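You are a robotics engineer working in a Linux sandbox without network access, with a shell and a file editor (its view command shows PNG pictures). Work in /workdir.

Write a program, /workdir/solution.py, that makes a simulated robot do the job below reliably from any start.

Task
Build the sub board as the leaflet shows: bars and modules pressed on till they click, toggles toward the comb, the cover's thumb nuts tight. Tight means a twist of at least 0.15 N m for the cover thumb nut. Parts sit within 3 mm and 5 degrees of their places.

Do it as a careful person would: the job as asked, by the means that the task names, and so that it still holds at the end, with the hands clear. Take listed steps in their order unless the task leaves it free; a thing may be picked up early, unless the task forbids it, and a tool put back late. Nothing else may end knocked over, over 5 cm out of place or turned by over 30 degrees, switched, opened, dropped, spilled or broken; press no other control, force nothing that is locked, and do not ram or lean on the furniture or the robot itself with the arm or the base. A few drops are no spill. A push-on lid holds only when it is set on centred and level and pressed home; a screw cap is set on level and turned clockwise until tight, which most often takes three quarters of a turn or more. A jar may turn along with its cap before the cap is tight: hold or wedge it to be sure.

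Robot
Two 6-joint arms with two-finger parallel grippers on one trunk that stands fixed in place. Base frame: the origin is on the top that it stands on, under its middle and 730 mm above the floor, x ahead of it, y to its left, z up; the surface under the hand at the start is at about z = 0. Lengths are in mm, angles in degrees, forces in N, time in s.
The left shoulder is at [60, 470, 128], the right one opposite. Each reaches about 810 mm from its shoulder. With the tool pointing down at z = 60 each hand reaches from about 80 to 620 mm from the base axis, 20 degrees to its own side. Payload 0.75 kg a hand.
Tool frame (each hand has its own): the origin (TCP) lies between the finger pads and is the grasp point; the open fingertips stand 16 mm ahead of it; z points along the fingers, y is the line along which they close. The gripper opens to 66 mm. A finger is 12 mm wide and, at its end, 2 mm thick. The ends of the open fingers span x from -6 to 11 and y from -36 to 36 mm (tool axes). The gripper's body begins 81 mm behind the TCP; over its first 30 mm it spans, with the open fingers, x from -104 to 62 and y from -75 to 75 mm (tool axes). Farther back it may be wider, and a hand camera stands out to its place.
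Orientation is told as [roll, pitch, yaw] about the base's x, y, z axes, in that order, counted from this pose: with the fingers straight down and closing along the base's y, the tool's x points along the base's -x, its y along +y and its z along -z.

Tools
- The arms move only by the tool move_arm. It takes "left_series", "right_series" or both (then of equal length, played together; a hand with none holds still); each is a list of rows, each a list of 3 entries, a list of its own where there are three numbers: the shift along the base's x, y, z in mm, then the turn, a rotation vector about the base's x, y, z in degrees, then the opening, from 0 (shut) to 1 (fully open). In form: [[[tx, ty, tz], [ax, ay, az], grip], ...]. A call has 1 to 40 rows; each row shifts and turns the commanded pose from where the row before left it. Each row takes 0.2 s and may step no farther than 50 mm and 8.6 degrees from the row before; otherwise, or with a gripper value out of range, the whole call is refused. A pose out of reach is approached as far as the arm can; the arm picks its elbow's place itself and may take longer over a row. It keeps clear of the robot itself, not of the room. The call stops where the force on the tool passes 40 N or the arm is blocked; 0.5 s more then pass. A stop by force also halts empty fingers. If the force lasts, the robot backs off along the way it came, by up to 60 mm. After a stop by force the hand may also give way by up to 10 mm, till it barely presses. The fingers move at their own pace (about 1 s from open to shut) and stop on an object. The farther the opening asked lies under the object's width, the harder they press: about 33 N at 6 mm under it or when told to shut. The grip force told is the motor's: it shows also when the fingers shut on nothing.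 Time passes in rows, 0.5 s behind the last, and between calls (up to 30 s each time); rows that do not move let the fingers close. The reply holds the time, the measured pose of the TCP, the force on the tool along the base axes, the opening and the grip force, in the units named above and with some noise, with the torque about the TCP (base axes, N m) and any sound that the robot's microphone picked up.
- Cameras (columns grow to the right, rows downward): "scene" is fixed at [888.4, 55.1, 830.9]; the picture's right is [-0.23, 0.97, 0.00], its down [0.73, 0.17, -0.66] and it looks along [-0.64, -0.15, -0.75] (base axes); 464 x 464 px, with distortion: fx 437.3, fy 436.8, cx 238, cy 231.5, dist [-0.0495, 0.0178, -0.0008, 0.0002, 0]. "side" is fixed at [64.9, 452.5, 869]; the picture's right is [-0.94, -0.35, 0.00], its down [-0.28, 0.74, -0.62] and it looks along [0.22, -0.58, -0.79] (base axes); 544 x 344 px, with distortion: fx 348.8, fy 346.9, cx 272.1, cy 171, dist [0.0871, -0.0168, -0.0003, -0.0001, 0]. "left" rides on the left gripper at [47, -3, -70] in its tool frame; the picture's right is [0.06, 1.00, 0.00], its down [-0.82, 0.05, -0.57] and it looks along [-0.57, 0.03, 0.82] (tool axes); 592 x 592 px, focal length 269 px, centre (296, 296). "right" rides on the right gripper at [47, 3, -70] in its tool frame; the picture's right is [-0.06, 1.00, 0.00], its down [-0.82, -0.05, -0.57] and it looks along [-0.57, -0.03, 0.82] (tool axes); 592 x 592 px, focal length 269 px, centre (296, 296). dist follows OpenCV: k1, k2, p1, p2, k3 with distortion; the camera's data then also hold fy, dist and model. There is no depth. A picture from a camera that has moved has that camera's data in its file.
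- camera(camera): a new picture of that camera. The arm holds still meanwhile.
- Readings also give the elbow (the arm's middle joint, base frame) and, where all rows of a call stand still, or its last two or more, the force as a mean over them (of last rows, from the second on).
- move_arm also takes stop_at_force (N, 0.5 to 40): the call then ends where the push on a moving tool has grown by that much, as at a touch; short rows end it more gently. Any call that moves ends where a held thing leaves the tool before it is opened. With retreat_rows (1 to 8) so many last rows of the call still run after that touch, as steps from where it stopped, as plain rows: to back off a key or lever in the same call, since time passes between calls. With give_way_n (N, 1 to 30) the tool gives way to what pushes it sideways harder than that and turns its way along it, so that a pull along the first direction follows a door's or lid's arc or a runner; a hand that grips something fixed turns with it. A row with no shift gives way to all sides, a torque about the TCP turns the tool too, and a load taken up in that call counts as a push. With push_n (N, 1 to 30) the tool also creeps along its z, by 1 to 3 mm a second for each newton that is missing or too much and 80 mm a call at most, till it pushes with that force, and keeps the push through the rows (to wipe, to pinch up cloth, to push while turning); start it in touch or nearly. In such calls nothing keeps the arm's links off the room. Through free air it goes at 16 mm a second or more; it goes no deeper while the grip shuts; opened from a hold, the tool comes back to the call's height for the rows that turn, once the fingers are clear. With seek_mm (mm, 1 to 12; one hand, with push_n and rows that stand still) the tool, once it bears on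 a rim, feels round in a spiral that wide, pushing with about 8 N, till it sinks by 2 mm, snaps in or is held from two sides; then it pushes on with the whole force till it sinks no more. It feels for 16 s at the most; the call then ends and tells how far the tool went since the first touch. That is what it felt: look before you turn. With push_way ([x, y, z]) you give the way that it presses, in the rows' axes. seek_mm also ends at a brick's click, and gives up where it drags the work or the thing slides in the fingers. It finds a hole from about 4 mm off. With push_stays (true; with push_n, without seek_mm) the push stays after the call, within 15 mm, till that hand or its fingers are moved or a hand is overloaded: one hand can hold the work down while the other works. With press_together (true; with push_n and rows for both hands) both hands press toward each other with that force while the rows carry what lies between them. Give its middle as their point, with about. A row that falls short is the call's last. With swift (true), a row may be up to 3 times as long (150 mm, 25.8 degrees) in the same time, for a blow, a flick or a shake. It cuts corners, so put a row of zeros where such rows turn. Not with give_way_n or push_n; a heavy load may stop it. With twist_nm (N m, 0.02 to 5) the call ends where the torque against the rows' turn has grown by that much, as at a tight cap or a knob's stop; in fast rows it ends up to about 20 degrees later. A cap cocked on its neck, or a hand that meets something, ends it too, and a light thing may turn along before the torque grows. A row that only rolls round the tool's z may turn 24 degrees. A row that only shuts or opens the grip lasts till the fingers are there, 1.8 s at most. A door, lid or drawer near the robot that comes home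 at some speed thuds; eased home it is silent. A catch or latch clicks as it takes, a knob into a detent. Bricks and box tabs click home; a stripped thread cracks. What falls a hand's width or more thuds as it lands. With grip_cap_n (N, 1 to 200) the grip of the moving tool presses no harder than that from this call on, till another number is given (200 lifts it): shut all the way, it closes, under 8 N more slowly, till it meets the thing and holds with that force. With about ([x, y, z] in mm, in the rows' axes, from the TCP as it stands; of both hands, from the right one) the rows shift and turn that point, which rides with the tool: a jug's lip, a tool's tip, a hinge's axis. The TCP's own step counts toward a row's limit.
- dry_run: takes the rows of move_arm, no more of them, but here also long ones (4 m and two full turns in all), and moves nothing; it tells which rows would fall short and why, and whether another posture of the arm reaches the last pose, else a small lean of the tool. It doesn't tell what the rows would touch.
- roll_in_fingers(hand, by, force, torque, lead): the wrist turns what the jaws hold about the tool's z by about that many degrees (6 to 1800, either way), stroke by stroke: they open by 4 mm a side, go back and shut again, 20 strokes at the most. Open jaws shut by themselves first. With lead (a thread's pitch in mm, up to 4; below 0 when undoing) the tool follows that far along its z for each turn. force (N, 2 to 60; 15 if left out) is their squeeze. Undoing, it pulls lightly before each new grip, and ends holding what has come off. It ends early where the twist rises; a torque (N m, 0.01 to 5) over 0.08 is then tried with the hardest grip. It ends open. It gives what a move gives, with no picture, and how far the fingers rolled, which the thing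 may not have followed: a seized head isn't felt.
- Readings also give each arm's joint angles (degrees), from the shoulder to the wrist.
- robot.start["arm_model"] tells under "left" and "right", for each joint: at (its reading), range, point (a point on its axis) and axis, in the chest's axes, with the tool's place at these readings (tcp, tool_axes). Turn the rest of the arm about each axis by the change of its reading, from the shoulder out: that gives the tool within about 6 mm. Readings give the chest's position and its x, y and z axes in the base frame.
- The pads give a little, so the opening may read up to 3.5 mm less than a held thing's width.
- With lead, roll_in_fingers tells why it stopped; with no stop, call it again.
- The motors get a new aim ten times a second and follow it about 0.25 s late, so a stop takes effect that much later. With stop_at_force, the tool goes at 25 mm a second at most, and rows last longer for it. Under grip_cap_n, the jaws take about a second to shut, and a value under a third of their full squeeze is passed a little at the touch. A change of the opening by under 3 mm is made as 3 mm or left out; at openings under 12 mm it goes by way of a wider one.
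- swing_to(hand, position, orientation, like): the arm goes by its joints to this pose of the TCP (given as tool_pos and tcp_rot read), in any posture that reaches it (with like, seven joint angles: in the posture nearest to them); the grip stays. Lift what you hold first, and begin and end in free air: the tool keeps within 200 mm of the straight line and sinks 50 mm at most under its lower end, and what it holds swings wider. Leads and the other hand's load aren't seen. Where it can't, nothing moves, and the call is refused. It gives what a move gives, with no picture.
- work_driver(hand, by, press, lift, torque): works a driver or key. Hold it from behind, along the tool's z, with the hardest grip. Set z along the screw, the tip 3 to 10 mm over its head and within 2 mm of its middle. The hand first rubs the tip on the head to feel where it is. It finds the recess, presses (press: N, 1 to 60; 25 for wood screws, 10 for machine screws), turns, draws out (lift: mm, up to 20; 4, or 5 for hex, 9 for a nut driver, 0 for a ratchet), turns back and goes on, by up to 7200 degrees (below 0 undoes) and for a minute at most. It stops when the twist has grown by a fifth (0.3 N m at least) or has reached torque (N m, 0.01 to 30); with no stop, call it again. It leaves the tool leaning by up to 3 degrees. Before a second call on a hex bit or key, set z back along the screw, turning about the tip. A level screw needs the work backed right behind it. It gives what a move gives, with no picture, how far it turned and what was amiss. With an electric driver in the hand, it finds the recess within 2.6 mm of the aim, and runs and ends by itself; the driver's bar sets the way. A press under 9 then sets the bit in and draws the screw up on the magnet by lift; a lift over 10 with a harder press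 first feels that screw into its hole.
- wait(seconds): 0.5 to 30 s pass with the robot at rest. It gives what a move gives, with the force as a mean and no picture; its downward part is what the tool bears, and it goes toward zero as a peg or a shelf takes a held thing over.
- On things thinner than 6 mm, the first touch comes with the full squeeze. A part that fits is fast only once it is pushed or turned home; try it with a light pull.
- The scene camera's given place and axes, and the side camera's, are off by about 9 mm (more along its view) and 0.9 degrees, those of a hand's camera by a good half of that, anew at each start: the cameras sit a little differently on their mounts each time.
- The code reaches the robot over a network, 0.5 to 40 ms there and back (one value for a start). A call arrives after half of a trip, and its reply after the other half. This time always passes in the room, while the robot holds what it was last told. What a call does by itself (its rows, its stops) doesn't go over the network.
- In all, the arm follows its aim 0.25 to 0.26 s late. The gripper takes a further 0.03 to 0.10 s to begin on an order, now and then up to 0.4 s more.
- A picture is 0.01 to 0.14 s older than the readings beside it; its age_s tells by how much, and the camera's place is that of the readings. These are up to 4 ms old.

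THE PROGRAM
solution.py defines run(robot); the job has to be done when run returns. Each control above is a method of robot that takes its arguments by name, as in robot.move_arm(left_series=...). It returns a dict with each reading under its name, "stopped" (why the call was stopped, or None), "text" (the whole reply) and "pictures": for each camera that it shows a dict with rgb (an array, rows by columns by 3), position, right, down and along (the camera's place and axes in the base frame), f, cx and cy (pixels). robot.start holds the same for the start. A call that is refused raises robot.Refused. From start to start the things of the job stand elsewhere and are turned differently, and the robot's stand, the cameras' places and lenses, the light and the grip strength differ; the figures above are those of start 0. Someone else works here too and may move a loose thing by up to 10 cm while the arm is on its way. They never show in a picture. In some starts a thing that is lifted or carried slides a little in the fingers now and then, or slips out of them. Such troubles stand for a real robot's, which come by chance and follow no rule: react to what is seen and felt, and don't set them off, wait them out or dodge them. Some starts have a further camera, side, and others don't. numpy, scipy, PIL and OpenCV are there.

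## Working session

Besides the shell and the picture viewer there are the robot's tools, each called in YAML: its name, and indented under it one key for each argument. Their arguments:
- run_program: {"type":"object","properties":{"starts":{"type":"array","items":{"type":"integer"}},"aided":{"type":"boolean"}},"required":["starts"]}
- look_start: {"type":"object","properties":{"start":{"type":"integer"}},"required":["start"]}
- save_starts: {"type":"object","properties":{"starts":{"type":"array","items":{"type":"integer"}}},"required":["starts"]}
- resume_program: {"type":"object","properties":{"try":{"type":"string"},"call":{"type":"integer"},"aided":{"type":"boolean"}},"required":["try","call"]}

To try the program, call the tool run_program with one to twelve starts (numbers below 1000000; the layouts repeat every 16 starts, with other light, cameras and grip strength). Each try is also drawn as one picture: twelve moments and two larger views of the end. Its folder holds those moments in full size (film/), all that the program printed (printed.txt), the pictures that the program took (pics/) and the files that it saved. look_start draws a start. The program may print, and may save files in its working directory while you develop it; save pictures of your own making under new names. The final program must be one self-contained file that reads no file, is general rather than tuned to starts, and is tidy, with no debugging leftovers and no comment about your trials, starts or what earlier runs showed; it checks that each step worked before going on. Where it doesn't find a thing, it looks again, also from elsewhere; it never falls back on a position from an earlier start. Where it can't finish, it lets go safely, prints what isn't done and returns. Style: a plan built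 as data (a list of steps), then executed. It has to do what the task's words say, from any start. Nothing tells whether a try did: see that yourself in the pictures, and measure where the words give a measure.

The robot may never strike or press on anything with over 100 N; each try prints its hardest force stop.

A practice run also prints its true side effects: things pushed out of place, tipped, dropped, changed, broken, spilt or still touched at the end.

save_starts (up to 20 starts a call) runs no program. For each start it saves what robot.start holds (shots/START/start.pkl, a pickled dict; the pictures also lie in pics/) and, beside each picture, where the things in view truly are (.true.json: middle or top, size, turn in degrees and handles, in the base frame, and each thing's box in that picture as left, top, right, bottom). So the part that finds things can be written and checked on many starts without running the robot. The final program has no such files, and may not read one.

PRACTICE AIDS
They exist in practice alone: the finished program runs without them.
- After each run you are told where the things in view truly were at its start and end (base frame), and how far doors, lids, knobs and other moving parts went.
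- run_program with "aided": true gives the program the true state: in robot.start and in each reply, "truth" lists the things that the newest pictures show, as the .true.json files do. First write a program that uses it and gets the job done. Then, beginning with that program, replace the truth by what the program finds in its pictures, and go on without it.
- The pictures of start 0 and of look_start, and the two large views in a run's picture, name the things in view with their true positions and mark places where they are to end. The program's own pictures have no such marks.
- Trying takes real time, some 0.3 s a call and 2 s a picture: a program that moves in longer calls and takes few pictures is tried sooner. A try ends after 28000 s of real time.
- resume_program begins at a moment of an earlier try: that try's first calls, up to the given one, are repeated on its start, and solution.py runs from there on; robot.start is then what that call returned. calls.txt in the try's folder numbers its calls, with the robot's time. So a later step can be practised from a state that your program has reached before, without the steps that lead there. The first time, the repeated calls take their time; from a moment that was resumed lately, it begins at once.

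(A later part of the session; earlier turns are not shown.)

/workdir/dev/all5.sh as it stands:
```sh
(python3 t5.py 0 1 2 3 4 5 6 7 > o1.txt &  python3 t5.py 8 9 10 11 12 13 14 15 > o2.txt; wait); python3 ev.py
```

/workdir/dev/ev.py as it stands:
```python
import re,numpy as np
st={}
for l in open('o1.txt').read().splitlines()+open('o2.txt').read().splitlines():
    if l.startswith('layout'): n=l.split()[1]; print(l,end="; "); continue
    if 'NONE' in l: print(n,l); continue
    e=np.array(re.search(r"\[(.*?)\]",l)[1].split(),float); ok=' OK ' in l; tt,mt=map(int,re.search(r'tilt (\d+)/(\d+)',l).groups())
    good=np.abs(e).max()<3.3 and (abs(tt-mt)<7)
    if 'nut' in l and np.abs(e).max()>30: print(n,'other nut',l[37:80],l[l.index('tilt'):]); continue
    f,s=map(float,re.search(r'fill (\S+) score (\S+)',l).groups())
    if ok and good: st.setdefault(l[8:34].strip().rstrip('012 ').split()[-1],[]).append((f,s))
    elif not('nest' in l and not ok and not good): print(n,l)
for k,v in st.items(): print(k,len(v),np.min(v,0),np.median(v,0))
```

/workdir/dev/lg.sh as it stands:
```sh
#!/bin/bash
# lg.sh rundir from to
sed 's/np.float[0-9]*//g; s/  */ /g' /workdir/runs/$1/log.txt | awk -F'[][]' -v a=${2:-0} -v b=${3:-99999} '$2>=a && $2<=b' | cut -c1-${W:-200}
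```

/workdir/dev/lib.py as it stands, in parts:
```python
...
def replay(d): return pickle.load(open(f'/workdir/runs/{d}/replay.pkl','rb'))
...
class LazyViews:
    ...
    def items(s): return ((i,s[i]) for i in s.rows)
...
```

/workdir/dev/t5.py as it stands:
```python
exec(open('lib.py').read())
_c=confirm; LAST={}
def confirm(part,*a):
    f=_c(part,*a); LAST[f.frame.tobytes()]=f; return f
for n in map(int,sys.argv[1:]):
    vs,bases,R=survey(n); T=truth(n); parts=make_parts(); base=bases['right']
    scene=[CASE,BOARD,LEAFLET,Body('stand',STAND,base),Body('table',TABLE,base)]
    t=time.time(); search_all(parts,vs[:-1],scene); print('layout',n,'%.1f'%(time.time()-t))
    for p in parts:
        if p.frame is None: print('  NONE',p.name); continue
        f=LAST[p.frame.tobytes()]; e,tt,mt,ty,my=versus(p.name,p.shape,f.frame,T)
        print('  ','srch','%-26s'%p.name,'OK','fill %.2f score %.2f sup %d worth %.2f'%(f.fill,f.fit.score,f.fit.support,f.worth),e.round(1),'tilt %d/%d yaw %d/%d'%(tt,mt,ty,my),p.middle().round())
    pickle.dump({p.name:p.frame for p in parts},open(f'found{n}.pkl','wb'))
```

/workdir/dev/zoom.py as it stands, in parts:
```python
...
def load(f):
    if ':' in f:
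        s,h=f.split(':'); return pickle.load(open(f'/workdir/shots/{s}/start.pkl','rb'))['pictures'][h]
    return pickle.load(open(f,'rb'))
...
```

```bash
cd /workdir/dev; mkdir -p found_22; cp found*.pkl found_22/; python3 ev.py | tail -22 | cut -c1-200; bash all5.sh > o3.txt 2>&1; echo ----; cut -c1-200 o3.txt | tail -30
```

```text
layout 0; 
----
layout 1 41.3; 1   NONE earth bar
1 other nut  fill 0.54 score 0.71 sup 21 worth 0.98 [   tilt 0/0 yaw 48/-90 [ 257. -435.   23.]
layout 2 45.5; 2   NONE earth bar
2 other nut  fill 0.62 score 0.56 sup 29 worth 0.87 [ 1 tilt 0/179 yaw 1/-113 [ 274. -475.   23.]
layout 3 37.2; 3 other nut  fill 0.58 score 0.59 sup 41 worth 0.83 [ 1 tilt 0/1 yaw 16/89 [ 289. -452.   21.]
layout 4 38.2; 4 other nut  fill 0.52 score 0.65 sup 41 worth 0.84 [ 1 tilt 0/2 yaw 89/24 [ 286. -428.   21.]
layout 5 37.4; 5 other nut  fill 0.64 score 0.74 sup 21 worth 1.06 [   tilt 0/0 yaw 176/-131 [ 267. -426.   23.]
layout 6 43.0; 6 other nut  fill 0.57 score 0.64 sup 38 worth 0.92 [   tilt 0/0 yaw 4/30 [ 288. -447.   23.]
layout 7 32.4; 7   NONE cable entry 0
7 other nut  fill 0.65 score 0.69 sup 30 worth 0.97 [   tilt 7/1 yaw 92/-14 [ 277. -434.   22.]
layout 8 35.7; 8 other nut  fill 0.57 score 0.77 sup 22 worth 1.05 [ 1 tilt 0/0 yaw -148/32 [ 259. -440.   23.]
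layout 9 37.9; 9 other nut  fill 0.49 score 0.83 sup 36 worth 1.08 [   tilt 7/0 yaw 127/-61 [ 225. -502.   23.]
layout 10 40.3; 10    srch cable entry 0              OK fill 0.96 score 0.66 sup 35 worth 1.14 [-0.3  0.7  5. ] tilt 0/18 yaw 62/62 [ 127. -213.   17.]
10 other nut  fill 0.66 score 0.52 sup 48 worth 0.81 [   tilt 0/39 yaw 10/-59 [ 172. -391.   12.]
layout 11 39.9; 11   NONE cable entry 0
11    srch cable entry 1              OK fill 0.85 score 0.67 sup 89 worth 0.96 [ 0.6 -0.8 -5.1] tilt 90/88 yaw -104/74 [ 162. -345.    1.]
11 other nut  fill 0.37 score 0.65 sup 34 worth 0.79 [ - tilt 0/1 yaw -28/145 [ 229. -401.   21.]
layout 12 36.1; 12 other nut  fill 0.54 score 0.51 sup 45 worth 0.79 [ 2 tilt 0/0 yaw -73/29 [ 171. -412.    8.]
layout 13 31.6; 13 other nut  fill 0.52 score 0.62 sup 49 worth 0.88 [-1 tilt 0/0 yaw 175/73 [ 136. -405.    9.]
layout 14 34.4; 14 other nut  fill 0.55 score 0.74 sup 35 worth 1.02 [   tilt 0/0 yaw 12/158 [ 234. -480.   23.]
layout 15 44.5; 15   NONE cover thumb nut 0
15 other nut  fill 0.30 score 0.83 sup 23 worth 0.98 [ 7 tilt 87/0 yaw -6/155 [ 274. -393.   23.]
switch 16 [0.44 0.69] [0.52  0.775]
breaker 96 [0.23 0.62] [0.52 0.8 ]
module 16 [0.6  0.74] [0.69 0.79]
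cover 16 [0.81 0.6 ] [0.85 0.72]
bar 30 [0.23 0.61] [0.665 0.715]
busbar 16 [0.63 0.7 ] [0.71 0.78]
entry 44 [0.69 0.44] [0.805 0.655]
nut 15 [0.42 0.53] [0.53 0.65]Traceback (most recent call last):
  File "/workdir/dev/ev.py", line 6, in <module>
    e=np.array(re.search(r"\[(.*?)\]",l)[1].split(),float); ok=' OK ' in l; tt,mt=map(int,re.search(r'tilt (\d+)/(\d+)',l).groups())
                                                                                          ^^^^^^^^^^^^^^^^^^^^^^^^^^^^^^^^^^^^^^^
AttributeError: 'NoneType' object has no attribute 'groups'
```

```bash
cd /workdir/dev; cat t5.py | cut -c1-260; cat ev.py | cut -c1-200; grep -h "NONE\|BAD\|entry" o1.txt o2.txt | cut -c1-150 | grep -v " OK fill 0.[6-9].* tilt 0/[0-3] "
```

```text
exec(open('lib.py').read())
_c=confirm; LAST={}
def confirm(part,*a):
    f=_c(part,*a); LAST[f.frame.tobytes()]=f; return f
for n in map(int,sys.argv[1:]):
    vs,bases,R=survey(n); T=truth(n); parts=make_parts(); base=bases['right']
    scene=[CASE,BOARD,LEAFLET,Body('stand',STAND,base),Body('table',TABLE,base)]
    t=time.time(); search_all(parts,vs[:-1],scene); print('layout',n,'%.1f'%(time.time()-t))
    for p in parts:
        if p.frame is None: print('  NONE',p.name); continue
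        f=LAST[p.frame.tobytes()]; e,tt,mt,ty,my=versus(p.name,p.shape,f.frame,T)
        print('  ','srch','%-26s'%p.name,'OK','fill %.2f score %.2f sup %d worth %.2f'%(f.fill,f.fit.score,f.fit.support,f.worth),e.round(1),'tilt %d/%d yaw %d/%d'%(tt,mt,ty,my),p.middle().round())
    pickle.dump({p.name:p.frame for p in parts},open(f'found{n}.pkl','wb'))
import re,numpy as np
st={}
for l in open('o1.txt').read().splitlines()+open('o2.txt').read().splitlines():
    if l.startswith('layout'): n=l.split()[1]; print(l,end="; "); continue
    if 'NONE' in l: print(n,l); continue
    e=np.array(re.search(r"\[(.*?)\]",l)[1].split(),float); ok=' OK ' in l; tt,mt=map(int,re.search(r'tilt (\d+)/(\d+)',l).groups())
    good=np.abs(e).max()<3.3 and (abs(tt-mt)<7)
    if 'nut' in l and np.abs(e).max()>30: print(n,'other nut',l[37:80],l[l.index('tilt'):]); continue
    f,s=map(float,re.search(r'fill (\S+) score (\S+)',l).groups())
    if ok and good: st.setdefault(l[8:34].strip().rstrip('012 ').split()[-1],[]).append((f,s))
    elif not('nest' in l and not ok and not good): print(n,l)
for k,v in st.items(): print(k,len(v),np.min(v,0),np.median(v,0))
  NONE earth bar
  NONE earth bar
  NONE cable entry 0
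   srch cable entry 2              OK fill 0.87 score 0.75 sup 102 worth 1.19 [-0.2 -0.2 -0.7] tilt 90/90 yaw 115/115 [ 165. -361.    5.]
   srch cable entry 0              OK fill 0.96 score 0.66 sup 35 worth 1.14 [-0.3  0.7  5. ] tilt 0/18 yaw 62/62 [ 127. -213.   17.]
  NONE cable entry 0
   srch cable entry 1              OK fill 0.85 score 0.67 sup 89 worth 0.96 [ 0.6 -0.8 -5.1] tilt 90/88 yaw -104/74 [ 162. -345.    1.]
  NONE cover thumb nut 0
```

```bash
cd /workdir/dev; python3 - <<'E'
import pickle
for n in range(16):
    a,b=(pickle.load(open(f'{d}found{n}.pkl','rb')) for d in ('found_22/',''))
    ma,mb=([k for k,v in x.items() if v is None] for x in (a,b))
    if ma or mb: print(n,ma,mb)
E
ls -la --time-style=full-iso found_22/found1.pkl found_old | head -5; grep -H "SURVEY" ../runs/02[012]*/log.txt | grep -v '\[\]' | cut -c9-120; for n in 1 2; do grep -A17 "== start $n\b" ../truth_all.txt | grep "bar"; done; grep -h "seek" ../runs/02[12]*/log.txt | cut -c1-130 | sed 's/  */ /g' | head -50
```

```text
1 ['earth bar'] ['earth bar']
2 ['earth bar'] ['earth bar']
7 ['cable entry 0'] ['cable entry 0']
11 ['cable entry 0'] ['cable entry 0']
15 ['cover thumb nut 0'] ['cover thumb nut 0']
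-rw-r--r-- 1 agent agent 2999 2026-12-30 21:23:15.336234957 +0000 found_22/found1.pkl

found_old:
total 72
drwxr-xr-x 2 agent agent 4096 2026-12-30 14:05:43.153983179 +0000 .
020_start3/log.txt:[21] SURVEY missing ['neutral bar']
020_start5/log.txt:[22] SURVEY missing ['cover thumb nut 0']
021_start11/log.txt:[22] SURVEY missing ['cable entry 0']
021_start12/log.txt:[21] SURVEY missing ['cable entry 0', 'cover thumb nut 0', 'cover thumb nut 1']
021_start15/log.txt:[22] SURVEY missing ['cover thumb nut 0']
021_start7/log.txt:[22] SURVEY missing ['cable entry 0']
022_start1014/log.txt:[21] SURVEY missing ['cover thumb nut 0']
022_start1016/log.txt:[22] SURVEY missing ['neutral bar', 'cable entry 0', 'cable entry 1', 'cover thumb nut 0']
022_start1019/log.txt:[22] SURVEY missing ['cable entry 0']
022_start1020/log.txt:[22] SURVEY missing ['cable entry 0']
   comb busbar [435, -159, 29] [104, 25, 23] -96 3 [15, 44] 
   earth bar [483, -156, 28] [70, 14, 26] -90 0 [15, 41] 
   neutral bar [437, -21, 22] [70, 14, 26] 106 90 [15, 29] 
   comb busbar [426, -163, 30] [104, 25, 23] -90 0 [18, 41] 
   earth bar [483, -206, 28] [70, 14, 26] -90 0 [15, 41] 
   neutral bar [483, -120, 28] [70, 14, 26] -90 0 [15, 41] 
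[738] seek sub board cover 397.40 -343.84 []
[742] seek sub board cover 397.40 -343.84 []
[746] seek sub board cover 400 -440 []
[750] seek sub board cover 440 -200 []
[754] seek sub board cover 240 -290 []
[758] seek sub board cover 220 -490 []
[762] seek sub board cover 150 -330 []
[766] seek sub board cover 290 -90 []
[770] seek sub board cover 440 -20 []
[774] seek sub board cover 150 -130 []
[779] seek sub board cover 450 180 []
[783] seek sub board cover 140 120 []
[787] seek sub board cover 300 200 []
[791] seek sub board cover 320 370 []
[796] seek sub board cover 400 -440 []
[800] seek sub board cover 440 -200 []
[804] seek sub board cover 240 -290 []
[808] seek sub board cover 220 -490 []
[812] seek sub board cover 150 -330 []
[816] seek sub board cover 290 -90 []
[820] seek sub board cover 440 -20 []
[824] seek sub board cover 150 -130 []
[829] seek sub board cover 450 180 []
[833] seek sub board cover 140 120 []
[837] seek sub board cover 300 200 []
[841] seek sub board cover 320 370 []
[846] seek sub board cover 240 -290 []
[850] seek sub board cover 220 -490 []
[854] seek sub board cover 150 -330 []
[858] seek sub board cover 150 -130 []
[862] seek sub board cover 440 -200 []
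[866] seek sub board cover 440 -20 [('sub board cover', array([ 325.2 , -558.6 , 49.51]))]
[874] seek sub board cover 325.20 -558.60 []
[878] seek sub board cover 325.20 -558.60 []
[882] seek sub board cover 220 -490 []
[886] seek sub board cover 400 -440 []
[890] seek sub board cover 240 -290 []
[894] seek sub board cover 150 -330 []
[898] seek sub board cover 440 -200 [('sub board cover', array([ 382.43, -347.02, 41.9 ]))]
[906] seek sub board cover 382.43 -347.02 []
[910] seek sub board cover 382.43 -347.02 []
[914] seek sub board cover 400 -440 []
[918] seek sub board cover 240 -290 []
[922] seek sub board cover 440 -200 []
[926] seek sub board cover 220 -490 []
[930] seek sub board cover 150 -330 []
[934] seek sub board cover 290 -90 []
[938] seek sub board cover 150 -130 []
[942] seek sub board cover 440 -20 [('sub board cover', array([ 508.36, -444.86, 42.43]))]
[950] seek sub board cover 508.36 -444.86 []
```

```bash
cd /workdir/dev; grep -l "seek sub board" ../runs/02[12]*/log.txt; W=200 ./lg.sh 021_start1 700 740 | head -24; python3 - <<'E'
from lib import *
R=replay('021_start1')
for i in (700,738,750,870,900):
    for j in range(i,i+12):
        t=[t for t in R[j][2].get('truth',[]) if 'sub board cover' in t['name']]
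        if t: print(j,t[0]['centre'],t[0]['yaw'],t[0]['tilt']); break
E
python3 - <<'E'
import cv2
im=cv2.imread('/workdir/runs/021_start1/film.png'); print(im.shape)
E
ls ../runs/021_start1/film
```

```text
../runs/021_start1/log.txt
../runs/021_start12/log.txt
../runs/021_start7/log.txt
[701] relocate 0.24 571.93 False
[701] NOT LOCATED
[701] in hand sub board cover 0.27 0.31 [ 0.35 0.18 -0.34 -0.05 0.07 0.08] [ 0.93 -0.07 -3.54 0.79 2.15 0.22] 
[701] in hand sub board cover 0.27 0.34 [ 0.35 0.18 -0.34 -0.05 0.07 0.08] [ 5.21 -0.25 -3.44 0.98 0.92 0.17] 
[703] relocate 0.27 560.33 False
[703] NOT LOCATED
[703] in hand sub board cover 0.26 0.30 [ 0.34 -0.65 -0.15 0.18 -0.06 -0.13] [ 0.77 -0.43 -0.2 -0.81 1.68 0.06] 
[703] in hand sub board cover 0.26 0.31 [ 0.34 -0.65 -0.15 0.18 -0.06 -0.13] [ 0.25 -0.6 -0.81 -0.79 -0.27 -0.23] 
[710] lined up 6 [ -9.6 2. -11.26 -0.95 1.35 0.32]
[711] SAID ['stopped in row 6 (right hand): the force on the tool passed its limit at 42 N (the readings are from after the stop); the commanded pose is now the measured one']
[714] relocate 0.32 531.34 False
[714] NOT LOCATED
[714] in hand sub board cover 0.17 0.20 [ 0.36 0.21 -0.01 -0.18 0.23 0.02] [ 0.86 0.3 -1.36 -1.84 0.24 -0.54] 
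[714] in hand sub board cover 0.17 0.29 [ 0.36 0.21 -0.01 -0.18 0.23 0.02] [ 0.61 2.52 -0.99 -5.19 1.16 -0.21] 
[720] SAID ['stopped in row 6 (right hand): the force on the tool passed its limit at 43 N (the readings are from after the stop); the commanded pose is now the measured one']
[722] MISHAP sub board cover it does not go in
[722] DETOUR [ 408. -373.02 14.99]
[724] in hand sub board cover 0.17 0.27 [-0.49 0.68 0.24 0.21 -0.08 -0.13] [ 1.57 -0.02 2.11 1.01 -4.14 -0.38] 
[724] in hand sub board cover 0.17 0.29 [-0.49 0.68 0.24 0.21 -0.08 -0.13] [ 1.84 -0.11 2.07 1.13 -4.25 -0.37] 
[726] set down [ 10.33 -32.46 1.44 -1.03 -0.68 -5. ] [-11.1 10.8 26.1]
[729] LEG sub board cover right (-46, 0, 49.5) True [ 397.43 -343.88 14.99] [288. -93. 48.] 0.10
[734] examine sub board cover [((-0.28), (0.1))] 0.09 326.02 [-5.8 5.55 3.38 -0.7 0.48 -3.87]
[734] local search None
[738] seek sub board cover 397.40 -343.84 []
700 [381.0, -91.0, 143.0] -90.0 0
738 [494.0, -333.0, 43.0] -83.0 0
750 [494.0, -333.0, 43.0] -83.0 0
870 [494.0, -333.0, 43.0] -83.0 0
900 [494.0, -333.0, 43.0] -83.0 0
(1000, 1280, 3)
00_0s.png
01_83s.png
02_185s.png
03_292s.png
04_454s.png
05_857s.png
06_1059s.png
07_1457s.png
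08_1797s.png
09_2220s.png
10_3048s.png
11_3366s.png
```

```bash
cd /workdir; ls; ls dev; wc -l dev/src/*; cat dev/build.sh; du -sh runs
```

```text
dev
pics
runs
shots
solution.py
start0
truth_all.txt
v
all5.sh
an3.py
an5.py
ba.py
base.py
build.sh
cal_010_start106.pkl
cal_010_start107.pkl
cams0.pkl
cams1.pkl
cams2.pkl
cams3.pkl
cams4.pkl
cams5.pkl
cams6.pkl
debug.py
e1.py
e2.py
e3.py
e4.py
e5.py
edit.py
ev.py
fing0.py
fing1.py
found0.pkl
found1.pkl
found10.pkl
found11.pkl
found12.pkl
found13.pkl
found14.pkl
found15.pkl
found2.pkl
found3.pkl
found4.pkl
found5.pkl
found6.pkl
found7.pkl
found8.pkl
found9.pkl
found_22
found_old
g1.py
h1.py
h2.py
h3.py
hooks.py
k1.py
k2.py
k3.py
k4.py
k5.py
kin0.py
lg.sh
lib.py
m1.py
m2.py
m3.py
m4.py
m5.py
m6.py
m7.py
m8.py
m9.py
mkres.py
mon.sh
mont.py
o1.txt
o2.txt
o3.txt
old_geometry.py
old_vision.py
res.py
scene0.pkl
sm.py
src
src_old15
src_old20
src_old21
src_old22
t1.py
t10.py
t11.py
t12.py
t13.py
t14.py
t2.py
t3.py
t4.py
t5.py
t6.py
t7.py
t8.py
t9.py
tints.npy
u1.py
u10.py
u2.py
u3.py
u4.py
u5.py
u6.py
u7.py
u8.py
u9.py
v1.py
w1.py
w2.py
w3.py
x1.py
x2.py
x3.py
x4.py
x5.py
x6.py
x7.py
x8.py
x9.py
y1.py
y2.py
y3.py
y4.py
y5.py
y6.py
z1.py
z10.py
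z11.py
z12.py
z13.py
z2.py
z3.py
z4.py
z5.py
z6.py
z7.py
z8.py
z9.py
zoom.py
   259 dev/src/10_geometry.py
   187 dev/src/20_shapes.py
   280 dev/src/30_vision.py
   292 dev/src/35_search.py
   362 dev/src/40_arm.py
   280 dev/src/50_plan.py
   227 dev/src/60_bench.py
   285 dev/src/65_hands.py
   169 dev/src/70_job.py
  2341 total
#!/bin/bash
# build.sh [experiment.py]: dev build with recorder; build.sh final: the plain program
cd /workdir/dev
join() { first=1; for f in "$@"; do [ $first = 1 ] || printf '\n\n'; first=0; cat $f; done; }
if [ "$1" = final ]; then join src/*.py > ../solution.py
else (join src/*.py; echo; echo "main = globals().get('run')"; cat debug.py; [ -f hooks.py ] && cat hooks.py; [ -n "$1" ] && cat "$@") > ../solution.py; fi
cd ..; python3 -c "import solution" && wc -l solution.py
4.8G	runs
```

```bash
cd /workdir/dev; cat src/60_bench.py
```

```text
# ----------------------------------------------------------------------------------------------
# The bench: both arms, and what is known of the things between them
# ----------------------------------------------------------------------------------------------
class Trouble(Exception):
    """The job cannot go on."""


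class Mishap(Exception):
    """Something went amiss that another try may put right."""


def upright(x, y, z, yaw=0.0, pitch=0.0):
    return pose((x, y, z), turn(yaw * Z) @ turn(pitch * Y) @ FINGERS_DOWN)


PARKING = {'left': upright(260, 400, 260), 'right': upright(300, -480, 260)}
SURVEY = {'left': [(250, 70, -30), (300, 210, 0), (470, 170, 0)],
          'right': [(260, -120, 0), (440, -80, 0), (400, -360, 0), (200, -480, 0), (160, -260, 0)]}
SWEEP = [(240, -290), (220, -490), (150, -330), (150, -130), (440, -200), (440, -20), (400, -440), (450, 180),
         (300, 200), (140, 120), (290, -90), (320, 370)]
SIGHT = unit((-0.2, 0, 1))
TALLEST = 95
FIRM_GRIP = ((0.5, 0.3, 0.5), (0.3, 0.3, 0.3), 0)
LOOSE_GRIPS = [((4, 0.5, 4), (1, 7, 1), 1500), ((7, 0.5, 7), (2, 22, 2), 8000)]


class Bench:
    def __init__(self, robot, parts):
        self.robot, self.parts = robot, parts
        self.leaflet = LEAFLET.moved(LEAFLET.frame)
        base = self.place_overview(robot.start['pictures']['scene'])
        self.arms = {side: Arm(robot, side, base) for side in ('left', 'right')}
        self.table, self.stand = Body('table', TABLE, base), Body('stand', STAND, base)

    def nested(self):
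        return [part.moved(part.nest) for part in self.parts if part.nest is not None]

    def place_overview(self, picture):
        """Finds the kit in the fixed camera's picture. Gives the robot's base in the kit's frame."""
        given = pose(picture['position'], np.c_[picture['right'], picture['down'], picture['along']])
        view, marks = View(picture, given), [CASE, BOARD] + self.nested()
        spread, fits = doubt((9, 9, 16), 0.9, given[:3, :3]), []
        for shift in (0, -45, 45, -90, 90):
            view.frame = shifted(given, shift * Y)
            fits.append((fit_camera(view, marks, marks, spread + doubt((8, 16, 0), 0), 3000, 4).score, view.frame))
        self.overview = max(fits, key=lambda fit: fit[0])[1]
        centre = pose((CASE_X, CASE_Y, BOARD_TOP))
        lever = np.eye(6)
        lever[:3, 3:] = RAD * np.cross(np.eye(3), centre[:3, 3] - given[:3, 3]).T
        slide = doubt((10, 60, 0), (0, 0, 0.5))
        step = slide @ np.linalg.solve(slide + lever @ spread @ lever.T,
                                       offset(self.overview @ inverse(given) @ centre, centre))
        return nudged(centre, step) @ inverse(centre)

    def bodies(self, *without):
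        parts = [part for part in self.parts if part.frame is not None and part not in without]
        return [CASE, BOARD, self.leaflet, self.stand] + parts

    def relief(self, *without):
        bodies = self.bodies(*without, *(arm.held for arm in self.arms.values()))
        return Relief([body for body in bodies if body is not self.stand])

    def use(self, arm):
        """Clears the other arm out of the way."""
        for other in self.arms.values():
            if other is not arm:
                self.park(other)

    def travel(self, arm, goal):
        """Takes the arm through the air to the tool frame goal, and higher where it has met something."""
        if not arm.reaches(goal):
            raise Mishap('it is out of reach')
        load = None if arm.held is None else carry(arm.in_hand, arm.held.shape.points[::3])
        for more in (0, 30, 60):
            relief = self.relief()
            if more or np.linalg.norm((goal - arm.tool())[:2, 3]) > 90:
                np.maximum(relief.heights, TALLEST + more, out=relief.heights)
            gap, legs = air_way(arm, arm.calibration.joints(goal), relief, load)
            dbg('travel', arm.side, gap, goal[:3, 3]) if gap < 22 else None
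            if not legs or arm.follow(legs):
                tool = arm.tool()[None]
                room = min(2 * joint_room(arm.joints), foot_room(arm, tool, arm.opening), trunk_room(arm, tool))
                if arm.guessing and room > 25:
                    arm.restate_command()
                return
            self.feel_load(arm)
        raise Mishap('the way is blocked')

    def park(self, arm):
        if not arm.parked:
            self.travel(arm, PARKING[arm.side])
            arm.parked = True

    def viewpoint(self, arm, point, distance, yaw=None, earlier=()):
        """A tool frame from which the camera looks down on the point, unlike the earlier views."""
        outward = unit((point - carry(arm.calibration.base_frame(), arm.shoulder)) * (1, 1, 0))
        axes = np.array([turn(lean * np.cross(outward, Z)) @ turn(degrees * Z) @ FINGERS_DOWN
                         for lean in range(-10, 41, 5) for degrees in (range(0, 360, 30) if yaw is None else [yaw])])
        sights = axes @ SIGHT
        tools = pose(point - distance * sights - axes @ arm.mount[:3, 3], axes)
        joints = arm.calibration.rough_joints(tools)
        room = joint_room(joints)
        cost = (angle(sights, -Z) / 20) ** 2 + 6 * np.exp(-room / 8) + np.abs(joints - arm.joints).max(1) / 100
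        for camera in earlier:
            cost += 4 * np.exp(-angle(sights, point - camera[:3, 3]) / 18) + np.exp(-angle(axes[..., 1], camera[:3, 0]) / 40)
        gap = np.minimum(self.relief().hand_gap(tools, FULL_OPENING, (12, 12, 24)), foot_room(arm, tools, FULL_OPENING))
        cost[(room < 4) | (gap < 12)] = np.inf
        return tools[cost.argmin()] if np.isfinite(cost.min()) else None

    def look(self, arm):
        """A view from where the arm is, placed by the kit and by what is seated in it."""
        view = arm.picture()
        if arm.held is not None:
            arm.held.frame = arm.tool() @ arm.in_hand
        marks, scene = [CASE, BOARD] + [part for part in self.parts if part.seat], self.bodies() + [self.table]
        fit = arm.locate(view, marks, scene)
        if not view.located and fit.support > 150:
            spread = arm.calibration.spread.copy()
            arm.calibration.loosen(8)
            fit = arm.locate(view, marks, scene)
            dbg('relocate', fit.score, fit.support, view.located)
            if not view.located:
                arm.calibration.spread = spread
        return view

    def look_at(self, arm, point, distance, yaw=None, earlier=()):
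        """A list that holds a view of the point, or none where the arm cannot get one."""
        tool = self.viewpoint(arm, np.array(point, float), distance, yaw, earlier)
        if tool is None:
            return []
        self.use(arm)
        try:
            self.travel(arm, tool)
        except Mishap:
            return []
        return [self.look(arm)]

    def look_twice(self, arm, point, distance):
        """Views of the point from two sides, with the fingers out of the way."""
        if arm.grip < 1:
            arm.set_opening(FULL_OPENING)
        views = self.look_at(arm, point, distance)
        return views + self.look_at(arm, point, distance, earlier=[view.frame for view in views])

    def survey(self):
        """Calibrates both arms and finds the parts."""
        views, nested = [], self.nested()
        for side, arm in self.arms.items():
            other = self.arms['left' if side == 'right' else 'right']
            if abs(other.tool()[1, 3]) < 300:
                self.park(other)
            for number, (x, y, yaw) in enumerate(SURVEY[side]):
                tool = self.viewpoint(arm, np.array([x, y, BOARD_TOP], float), 270, yaw)
                if tool is None:
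                    continue
                self.travel(arm, tool)
                if number == 0:
                    arm.find_mount([(View(self.robot.start['pictures'][side], None), FULL_OPENING),
                                    (arm.picture(), arm.opening)])
                views.append(arm.picture())
                arm.locate(views[-1], [CASE, BOARD] + nested, [CASE, BOARD] + nested)
        base = self.arms['right'].calibration.base_frame()
        self.table, self.stand = self.table.moved(base), self.stand.moved(base)
        search_all(self.parts, [view for view in views if view.located], self.bodies() + [self.table])

    def examine(self, part, views):
        """Fits the part anew to the views, or looks about in the last one. Tells whether it is there."""
        scene, relief = self.bodies(part) + [self.table], self.relief(part)
        evidence = [Evidence(view, scene) for view in views]
        finds = [confirm(part, frame, evidence, scene, relief, doubt(2.5, 5))
                 for frame in look_alikes(part, relief)]
        certainty = part.certainty + finds[0].worth - finds[-1].worth
        find = tell_apart(part, finds[0 if certainty >= 0 else -1], evidence, scene, relief)
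        latest = fit_body(views[-1:], part.moved(find.frame), scene, doubt(0.3, 0.3), 0, 1)[1]
        dbg('examine', part.name, [(round(f.fill, 2), round(f.fit.score, 2)) for f in finds], latest.score, latest.support, offset(find.frame, part.frame))
        if find.worth < BELIEVED - 0.2 or (latest.score < 0.36 and latest.support > 10):
            find, certainty = search(part, evidence[-1:], scene, relief, part.middle(), 130), 0
            dbg('local search', find and (find.fill, find.fit.score, carry(find.frame, part.shape.middle)))
        part.lose(part.middle())
        part.frame, part.certainty = find and find.frame, min(abs(certainty), 0.2)
        return find is not None

    def seek(self, part):
        """Looks for a part whose place is unknown: where it was last, then all over. Tells whether it is found."""
        places = [] if part.last_seen is None else [(*part.last_seen[:2], distance) for distance in (190, 280)]
        sweep = SWEEP if part.last_seen is None else sorted(SWEEP, key=lambda at: np.linalg.norm(at - part.last_seen[:2]))
        for x, y, distance in places + [(x, y, distance) for distance in (200, 290) for x, y in sweep]:
            views = self.look_twice(self.arms['left' if y > 20 else 'right'], (x, y, BOARD_TOP), distance)
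            lost = [other for other in self.parts if other.frame is None]
            search_all(lost, views, self.bodies() + [self.table])
            dbg('seek', part.name, x, y, [(p.name, p.middle()) for p in lost if p.frame is not None])
            if any(other.frame is not None and other.kind is part.kind for other in lost):
                return True
        return False

    def feel_load(self, arm):
        """Raises a mishap where the held part has left the fingers. Its place then becomes unknown."""
        if arm.held is not None:
            if arm.reply['stopped']:
                arm.set_opening(0)
            if arm.opening < 2:
                arm.held.lose(arm.tool()[:3, 3])
                arm.held = None
                raise Mishap('it slipped from the fingers')

    def check_load(self, arm):
        """Looks at the held part anew, and so learns whether it has slid in the fingers."""
        self.feel_load(arm)
        view, part = self.look(arm), arm.held
        tool, scene, anchor = view.frame @ inverse(arm.mount), self.bodies(part) + [self.table], arm.anchor

        def fitted(shift, rotation, search):
            spread = doubt(shift, 0.3 if part.kind.twins is ANY_WAY and search < 2000 else rotation, tool[:3, :3])
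            frame, fit = fit_body([view], part.moved(tool @ anchor), scene, spread, search, 3 + search // 4000, True)
            return inverse(tool) @ frame, fit.score

        arm.in_hand, best = fitted(*FIRM_GRIP)
        for grip in LOOSE_GRIPS:
            slid, score = fitted(*grip)
            slide = np.linalg.norm(offset(slid, arm.in_hand).reshape(2, 3), axis=1).sum()
            taken = score > max(best + min(0.04 + slide / 40, 0.22), 0.4)
            dbg('in hand', part.name, best, score, offset(arm.in_hand, anchor), offset(slid, anchor), 'TAKEN' * int(taken))
            if taken:
                arm.in_hand, arm.anchor, best = slid, slid, score
            if best > 0.5:
                break
        part.frame = arm.tool() @ arm.in_hand
```

```bash
cd /workdir/dev; cat src/65_hands.py
```

```text
# ----------------------------------------------------------------------------------------------
# Taking a part up and setting it down
# ----------------------------------------------------------------------------------------------
def hover_over(arm, relief, tool):
    """The lowest frame above tool at which the open hand is well clear, as far as the arm reaches."""
    frames = shifted(tool, np.arange(30, 150, 5.0)[:, None] * Z)
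    frames = frames[:max(arm.reaches(frames).sum() - 1, 1)]
    clear = relief.hand_gap(frames, FULL_OPENING, (12, 12, 24)) > 8
    return frames[np.argmax(clear) if clear.any() else -1]


def widest_opening(arm, relief, tool, width):
    """How far the fingers may be open about a part of this width at the tool frame."""
    openings = np.minimum(width + 2 * np.array([11, 8, 6, APPROACH_GAP - 1, 3]), FULL_OPENING)
    tools = np.array([tool] * len(openings))
    free = (relief.hand_gap(tools, openings) > 0) & ((foot_room(arm, tools, openings) > 9) | (openings < width + 13))
    return openings[np.argmax(free) if free.any() else -1]


def centred(in_hand, square):
    """How a part sits once the fingers have squared it up between them. square is the grasp as it should be."""
    pinched = carry(square, (PAD_X, 0, TIP - PAD_DEPTH))
    axes = swing(in_hand[:3, :3] @ square[:3, 1], Y) @ in_hand[:3, :3]
    return pose(carry(in_hand, pinched) * (1, 0, 1) - axes @ pinched, axes)


def approach(bench, leg):
    """Looks closely at the part and brings the open hand over it."""
    arm, part = leg.arm, leg.part
    bench.use(arm)
    if arm.grip < 1:
        arm.set_opening(FULL_OPENING)
    hover = hover_over(arm, bench.relief(), part.frame @ leg.grasp)
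    views = bench.look_at(arm, part.middle(), 130 + part.shape.radius, earlier=[hover @ arm.mount])
    if foot_room(arm, hover[None], FULL_OPENING) < 10:
        arm.set_opening(leg.width + 2 * APPROACH_GAP)
    bench.travel(arm, hover)
    views.append(bench.look(arm))
    return bench.examine(part, views) and difference(part.kind, part.frame[None], leg.origin)[0] < 8


def pick(bench, leg):
    """Grips the part and lifts it."""
    arm, part = leg.arm, leg.part
    grasp = part.frame @ leg.grasp
    hover = hover_over(arm, bench.relief(), grasp)
    opening = widest_opening(arm, bench.relief(part), grasp, leg.width)
    arm.set_opening(opening)
    arrived = arm.move(shifted(grasp, 18 * Z), 15) and arm.move(grasp, 8, touch=True)
    dbg('descent', arm.miss(grasp), arm.force)
    if arrived and (arm.miss(grasp)[2] > -4 or arm.force[2] < 9):
        arm.learn(np.ones(6, bool), 0.15)
        arm.settle(grasp, 1.3, 3)
    if arrived and arm.miss(grasp)[2] > -4:
        before = arm.tool()
        arm.set_opening(0)
        dbg('grip', arm.opening, leg.width, arm.miss(grasp), offset(arm.tool(), before))
        if abs(arm.opening + 1 - leg.width) < 4:
            arm.held = part
            arm.in_hand = arm.anchor = centred(inverse(arm.tool()) @ part.frame, leg.square)
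        else:
            arm.set_opening(max(opening, arm.opening + 6))
    arm.move(hover, 12)
    if arm.held is None:
        raise Mishap('the fingers did not get hold of it')
    bench.check_load(arm)


def let_go(bench, arm):
    """Opens the fingers about the held part and rises."""
    part, tool = arm.held, arm.tool()
    arm.move(tool, 6, touch=True)
    arm.set_opening(widest_opening(arm, bench.relief(part), tool, arm.opening + 1))
    arm.held, part.frame = None, tool @ arm.in_hand
    arm.move(hover_over(arm, bench.relief(), tool), 12)


def set_down(bench, arm, target):
    """Stands the held part at target."""
    bench.travel(arm, shifted(target @ inverse(arm.in_hand), 30 * Z))
    bench.check_load(arm)
    part, tool = arm.held, target @ inverse(arm.in_hand)
    if not arm.move(shifted(tool, 12 * Z), 10):
        raise Mishap('the hand cannot get down there')
    for depth in (2.5, 5, 8):
        through = arm.move(shifted(tool, -depth * Z), 4, touch=True)
        dbg('set down', arm.miss(tool), arm.force)
        if arm.miss(tool)[2] > -1.2 or arm.force[2] > 9 or not through:
            break
    bench.feel_load(arm)
    if arm.miss(tool)[2] < -6:
        raise Mishap('the hand cannot get down there')
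    let_go(bench, arm)
    part.frame = shifted(target, (part.frame - target)[:3, 3] * (1, 1, 0))


def plan_drag(arm, relief, part):
    """The tool frame at which the shut fingers touch the part's top, and a free level way out from the arm's foot."""
    middle, points = part.middle(), carry(part.frame, part.shape.points)
    top = np.r_[middle[:2], Relief([part]).under(middle, 2)]
    sideways = np.cross(Z, unit((top - arm.shoulder) * (1, 1, 0)))
    axes = np.array([turn(lean * sideways) @ turn(degrees * Z) @ FINGERS_DOWN
                     for lean in (0, 10, 20, 30) for degrees in range(0, 360, 15)])
    tools = pose(top - axes @ (PAD_X, 0, TIP), axes)
    room = np.minimum(foot_room(arm, tools, 0), 2 * joint_room(arm.calibration.rough_joints(tools)))
    tool = tools[np.argmax(np.where(relief.hand_gap(tools, 0) > 0, room, -np.inf))]
    ways = turn(np.arange(0, 360, 15.0)[:, None] * Z) @ (30 * X)
    gap = np.min([relief.gap(points + share * ways[:, None], 0) for share in (0.3, 0.6, 1)], axis=0)
    free = (gap > min(relief.gap(points, 0), 0) - 1) & (relief.under(middle + ways) > relief.under(middle) - 1)
    gain = np.where(free, foot_room(arm, shifted(tool, ways), 0) - foot_room(arm, tool[None], 0), 0)
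    return shifted(tool, -0.1 * ways[gain.argmax()]), ways[gain.argmax()] if gain.max() > 5 else None


def draw_out(bench, part):
    """Drags a part by its top away from an arm's foot, if it lies where the robot keeps the fingers from it."""
    arm = bench.arms['left' if part.middle()[1] > 0 else 'right']
    if foot_room(arm, upright(*part.middle())[None], FULL_OPENING) > 10:
        return
    views = bench.look_twice(arm, part.middle(), 130 + part.shape.radius)
    if not views or not bench.examine(part, views):
        return
    tool, way = plan_drag(arm, bench.relief(part), part)
    dbg('drag', part.name, tool[:3, 3], angle(tool[:3, 2], -Z), way, foot_room(arm, tool[None], 0))
    if way is None:
        return
    arm.set_opening(0)
    bench.travel(arm, shifted(tool, 30 * Z))
    arm.settle(shifted(tool, 7 * Z), 1, 4)
    height, share = 4.0, 0.0
    while share < 1 and height > -7 and arm.move(shifted(tool, height * Z + share * way), 4, touch=True):
        dbg('  dragged', height, share, arm.miss(tool), arm.force)
        if arm.force[2] < 8:
            height -= 1.2
        else:
            share += 0.24
    arm.move(shifted(arm.tool(), 50 * Z))


# ----------------------------------------------------------------------------------------------
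# Seating a part. Heights are in mm over its seat.
# clear: it may travel at this height. rim: it may first meet something. inside: it is past every rim.
# aside: it comes down this far from its neighbour. twist: the degrees of a wiggle.
# force: the most to press with. clicks: whether it clicks home. snug: it is pressed this far along x.
# ----------------------------------------------------------------------------------------------
Seating = namedtuple('Seating', 'clear rim inside aside twist force clicks snug')
SHIFTS = [(0, 0, 0), (0, 0, 0), (0.7, -0.4, 0), (-0.7, -0.4, 0)]


def line_up(arm, tool, point, height):
    """Brings the point of the tool about this high over where it lies at the frame tool. Tells whether it could."""
    goal = shifted(tool, height * Z)
    for attempt in range(7):
        miss = arm.miss(goal, point)
        if np.abs(miss[:2]).max() < 0.35 + 0.07 * attempt and np.abs(miss[3:]).max() < 0.7 and -4 < miss[2] < 2:
            break
        if not arm.move(shifted(goal, np.clip(-miss[2] - 1, -1, 2.5) * Z), 4):
            return False
    dbg('lined up', attempt, arm.miss(goal, point))
    return np.abs(arm.miss(goal, point)[:2]).max() < 4


def sink(arm, tool, point, seating):
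    """Lowers the part past the rims, wiggling where it catches. Gives the tool frame of its seat, or None."""
    height, reaches, stride = seating.rim - 1, [3, 4.5, 4.5], min(seating.force, 5)
    for _ in range(10):
        if not arm.move(shifted(tool, (height - stride) * Z), 3, touch=True):
            return None
        before, height = height, -arm.miss(tool, point)[2]
        dbg('sunk', arm.miss(tool, point), arm.force, arm.clicked)
        if height > max(before - 1.5, seating.inside) and not arm.clicked:
            if reaches and np.abs(arm.miss(tool, point)[:2]).max() > 1.2:
                arm.bear(tool, point, -2)
                dbg('steered', arm.miss(tool, point), arm.force)
            if not reaches or not arm.wiggle(reaches.pop(0), seating.twist):
                return None
            miss = arm.miss(tool, point)
            dbg('wiggled', miss, arm.force)
            if -miss[2] < height - 1:
                tool, height = shifted(tool, -miss[:3] * (1, 1, 0)), -miss[2]
        if height < seating.inside or arm.clicked:
            if height > 4:
                arm.move(shifted(tool, -Z), 6, touch=True)
                dbg('lowered', arm.miss(tool, point), arm.force)
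            return tool
    return None


def press(arm, tool, newtons):
    """Bears down in small steps, straight over the frame tool, till a click or this force."""
    for _ in range(14):
        if arm.clicked or arm.force[2] > newtons or arm.miss(tool)[2] > 5:
            break
        through = arm.bear(tool, (0, 0, TIP), 3.5)
        dbg('  bear', arm.miss(tool), arm.force, arm.clicked)
        if not through:
            break


def seat(bench, arm, goal, seating):
    """Lowers the held part into its seat, and presses it home."""
    def tool(height=0.0, shift=(0, 0, 0)):
        return shifted(goal, height * Z + shift) @ inverse(arm.in_hand)

    part, aside = arm.held, seating.aside * Y
    bench.travel(arm, tool(seating.clear + 12, aside))
    bench.check_load(arm)
    if angle(tool()[:3, 2], -Z) > 18:
        raise Mishap('it has turned in the fingers')
    if seating.aside:
        arm.settle(tool(seating.clear + 6, aside), 1.5, 2)
    for shift in SHIFTS:
        if not arm.move(tool(seating.rim + 11, aside), 10):
            break
        bench.check_load(arm)
        point, arm.clicked, aside = arm.in_hand[:3, 3], False, 0 * Y
        if angle(tool()[:3, 2], -Z) > 18 or not line_up(arm, tool(0, shift), point, seating.rim + 3.5):
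            break
        home = sink(arm, tool(0, shift), point, seating)
        if home is not None:
            press(arm, shifted(home, seating.snug * X), seating.force)
            bench.check_load(arm)
            dbg('by vision', offset(part.frame, goal), truth_of(part.name))
            if arm.clicked if seating.clicks else part.frame[2, 3] - goal[2, 3] < min(seating.inside, 4.8):
                return
        bench.feel_load(arm)
    bench.feel_load(arm)
    arm.move(shifted(arm.tool(), (tool(seating.clear + 12) - arm.tool())[2, 3] * Z), 10)
    raise Mishap('it does not go in')


# ----------------------------------------------------------------------------------------------
# Running a thumb nut down its stud
# ----------------------------------------------------------------------------------------------
STROKE = 145
TIGHT = 0.28


def regrip(arm, axis):
    """Lets the nut go, turns the wrist back, and grips it anew about the tool frame axis. Tells whether it is there."""
    arm.move(arm.tool(), 6, touch=True)
    arm.set_opening(40)
    arm.roll(-STROKE - arm.joints[5])
    goal = axis @ pose(axes=turn((arm.joints[5] - arm.calibration.joints(axis)[5]) * Z))
    arm.move(goal, 6)
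    arm.settle(goal, 0.8, 4)
    miss = arm.miss(goal)
    arm.set_opening(0)
    dbg('regrip', arm.opening, miss, arm.miss(goal))
    return abs(arm.opening - 24) < 4


def stroke(arm, twists):
    """Turns the nut clockwise till the wrist's end. Gives the degrees after which it resisted, if it did."""
    start, step = arm.joints[5], 6
    while arm.joints[5] < STROKE and arm.roll(step):
        twists.append(arm.twist)
        excess = arm.twist - min(np.median(twists), 0.15)
        dbg('  roll', arm.joints[5], arm.twist, excess, arm.force) if excess > 0.04 else None
        if excess > TIGHT:
            return arm.joints[5] - start
        step = 6 if excess > 0.06 or arm.joints[5] - start < 8 else 24
    return np.inf


def about_nut(goal):
    return pose(goal[:3, 3] + (TIP + 5) * Z, FINGERS_DOWN)


def tighten(arm, goal):
    """Runs the nut down till it resists at once in a fresh grip, and rises. Tells whether it is tight."""
    twists, axis, tight = [0.06] * 3, about_nut(goal), False
    if arm.held is not None:
        axis = shifted(axis, (arm.held.frame - goal)[:3, 3] * (1, 1, 0))
        arm.held.frame, arm.held = goal, None
        stroke(arm, twists)
    for _ in range(15):
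        if tight or not regrip(arm, axis):
            break
        arm.bear(arm.tool(), (0, 0, TIP), 2)
        tight = stroke(arm, twists) < 30
        dbg('stroke', tight, np.median(twists), twists[-1], arm.miss(axis)[:3], truth_of('cover thumb nut'))
    arm.move(arm.tool(), 6, touch=True)
    arm.set_opening(40)
    arm.move(shifted(arm.tool(), 40 * Z))
    return tight
```

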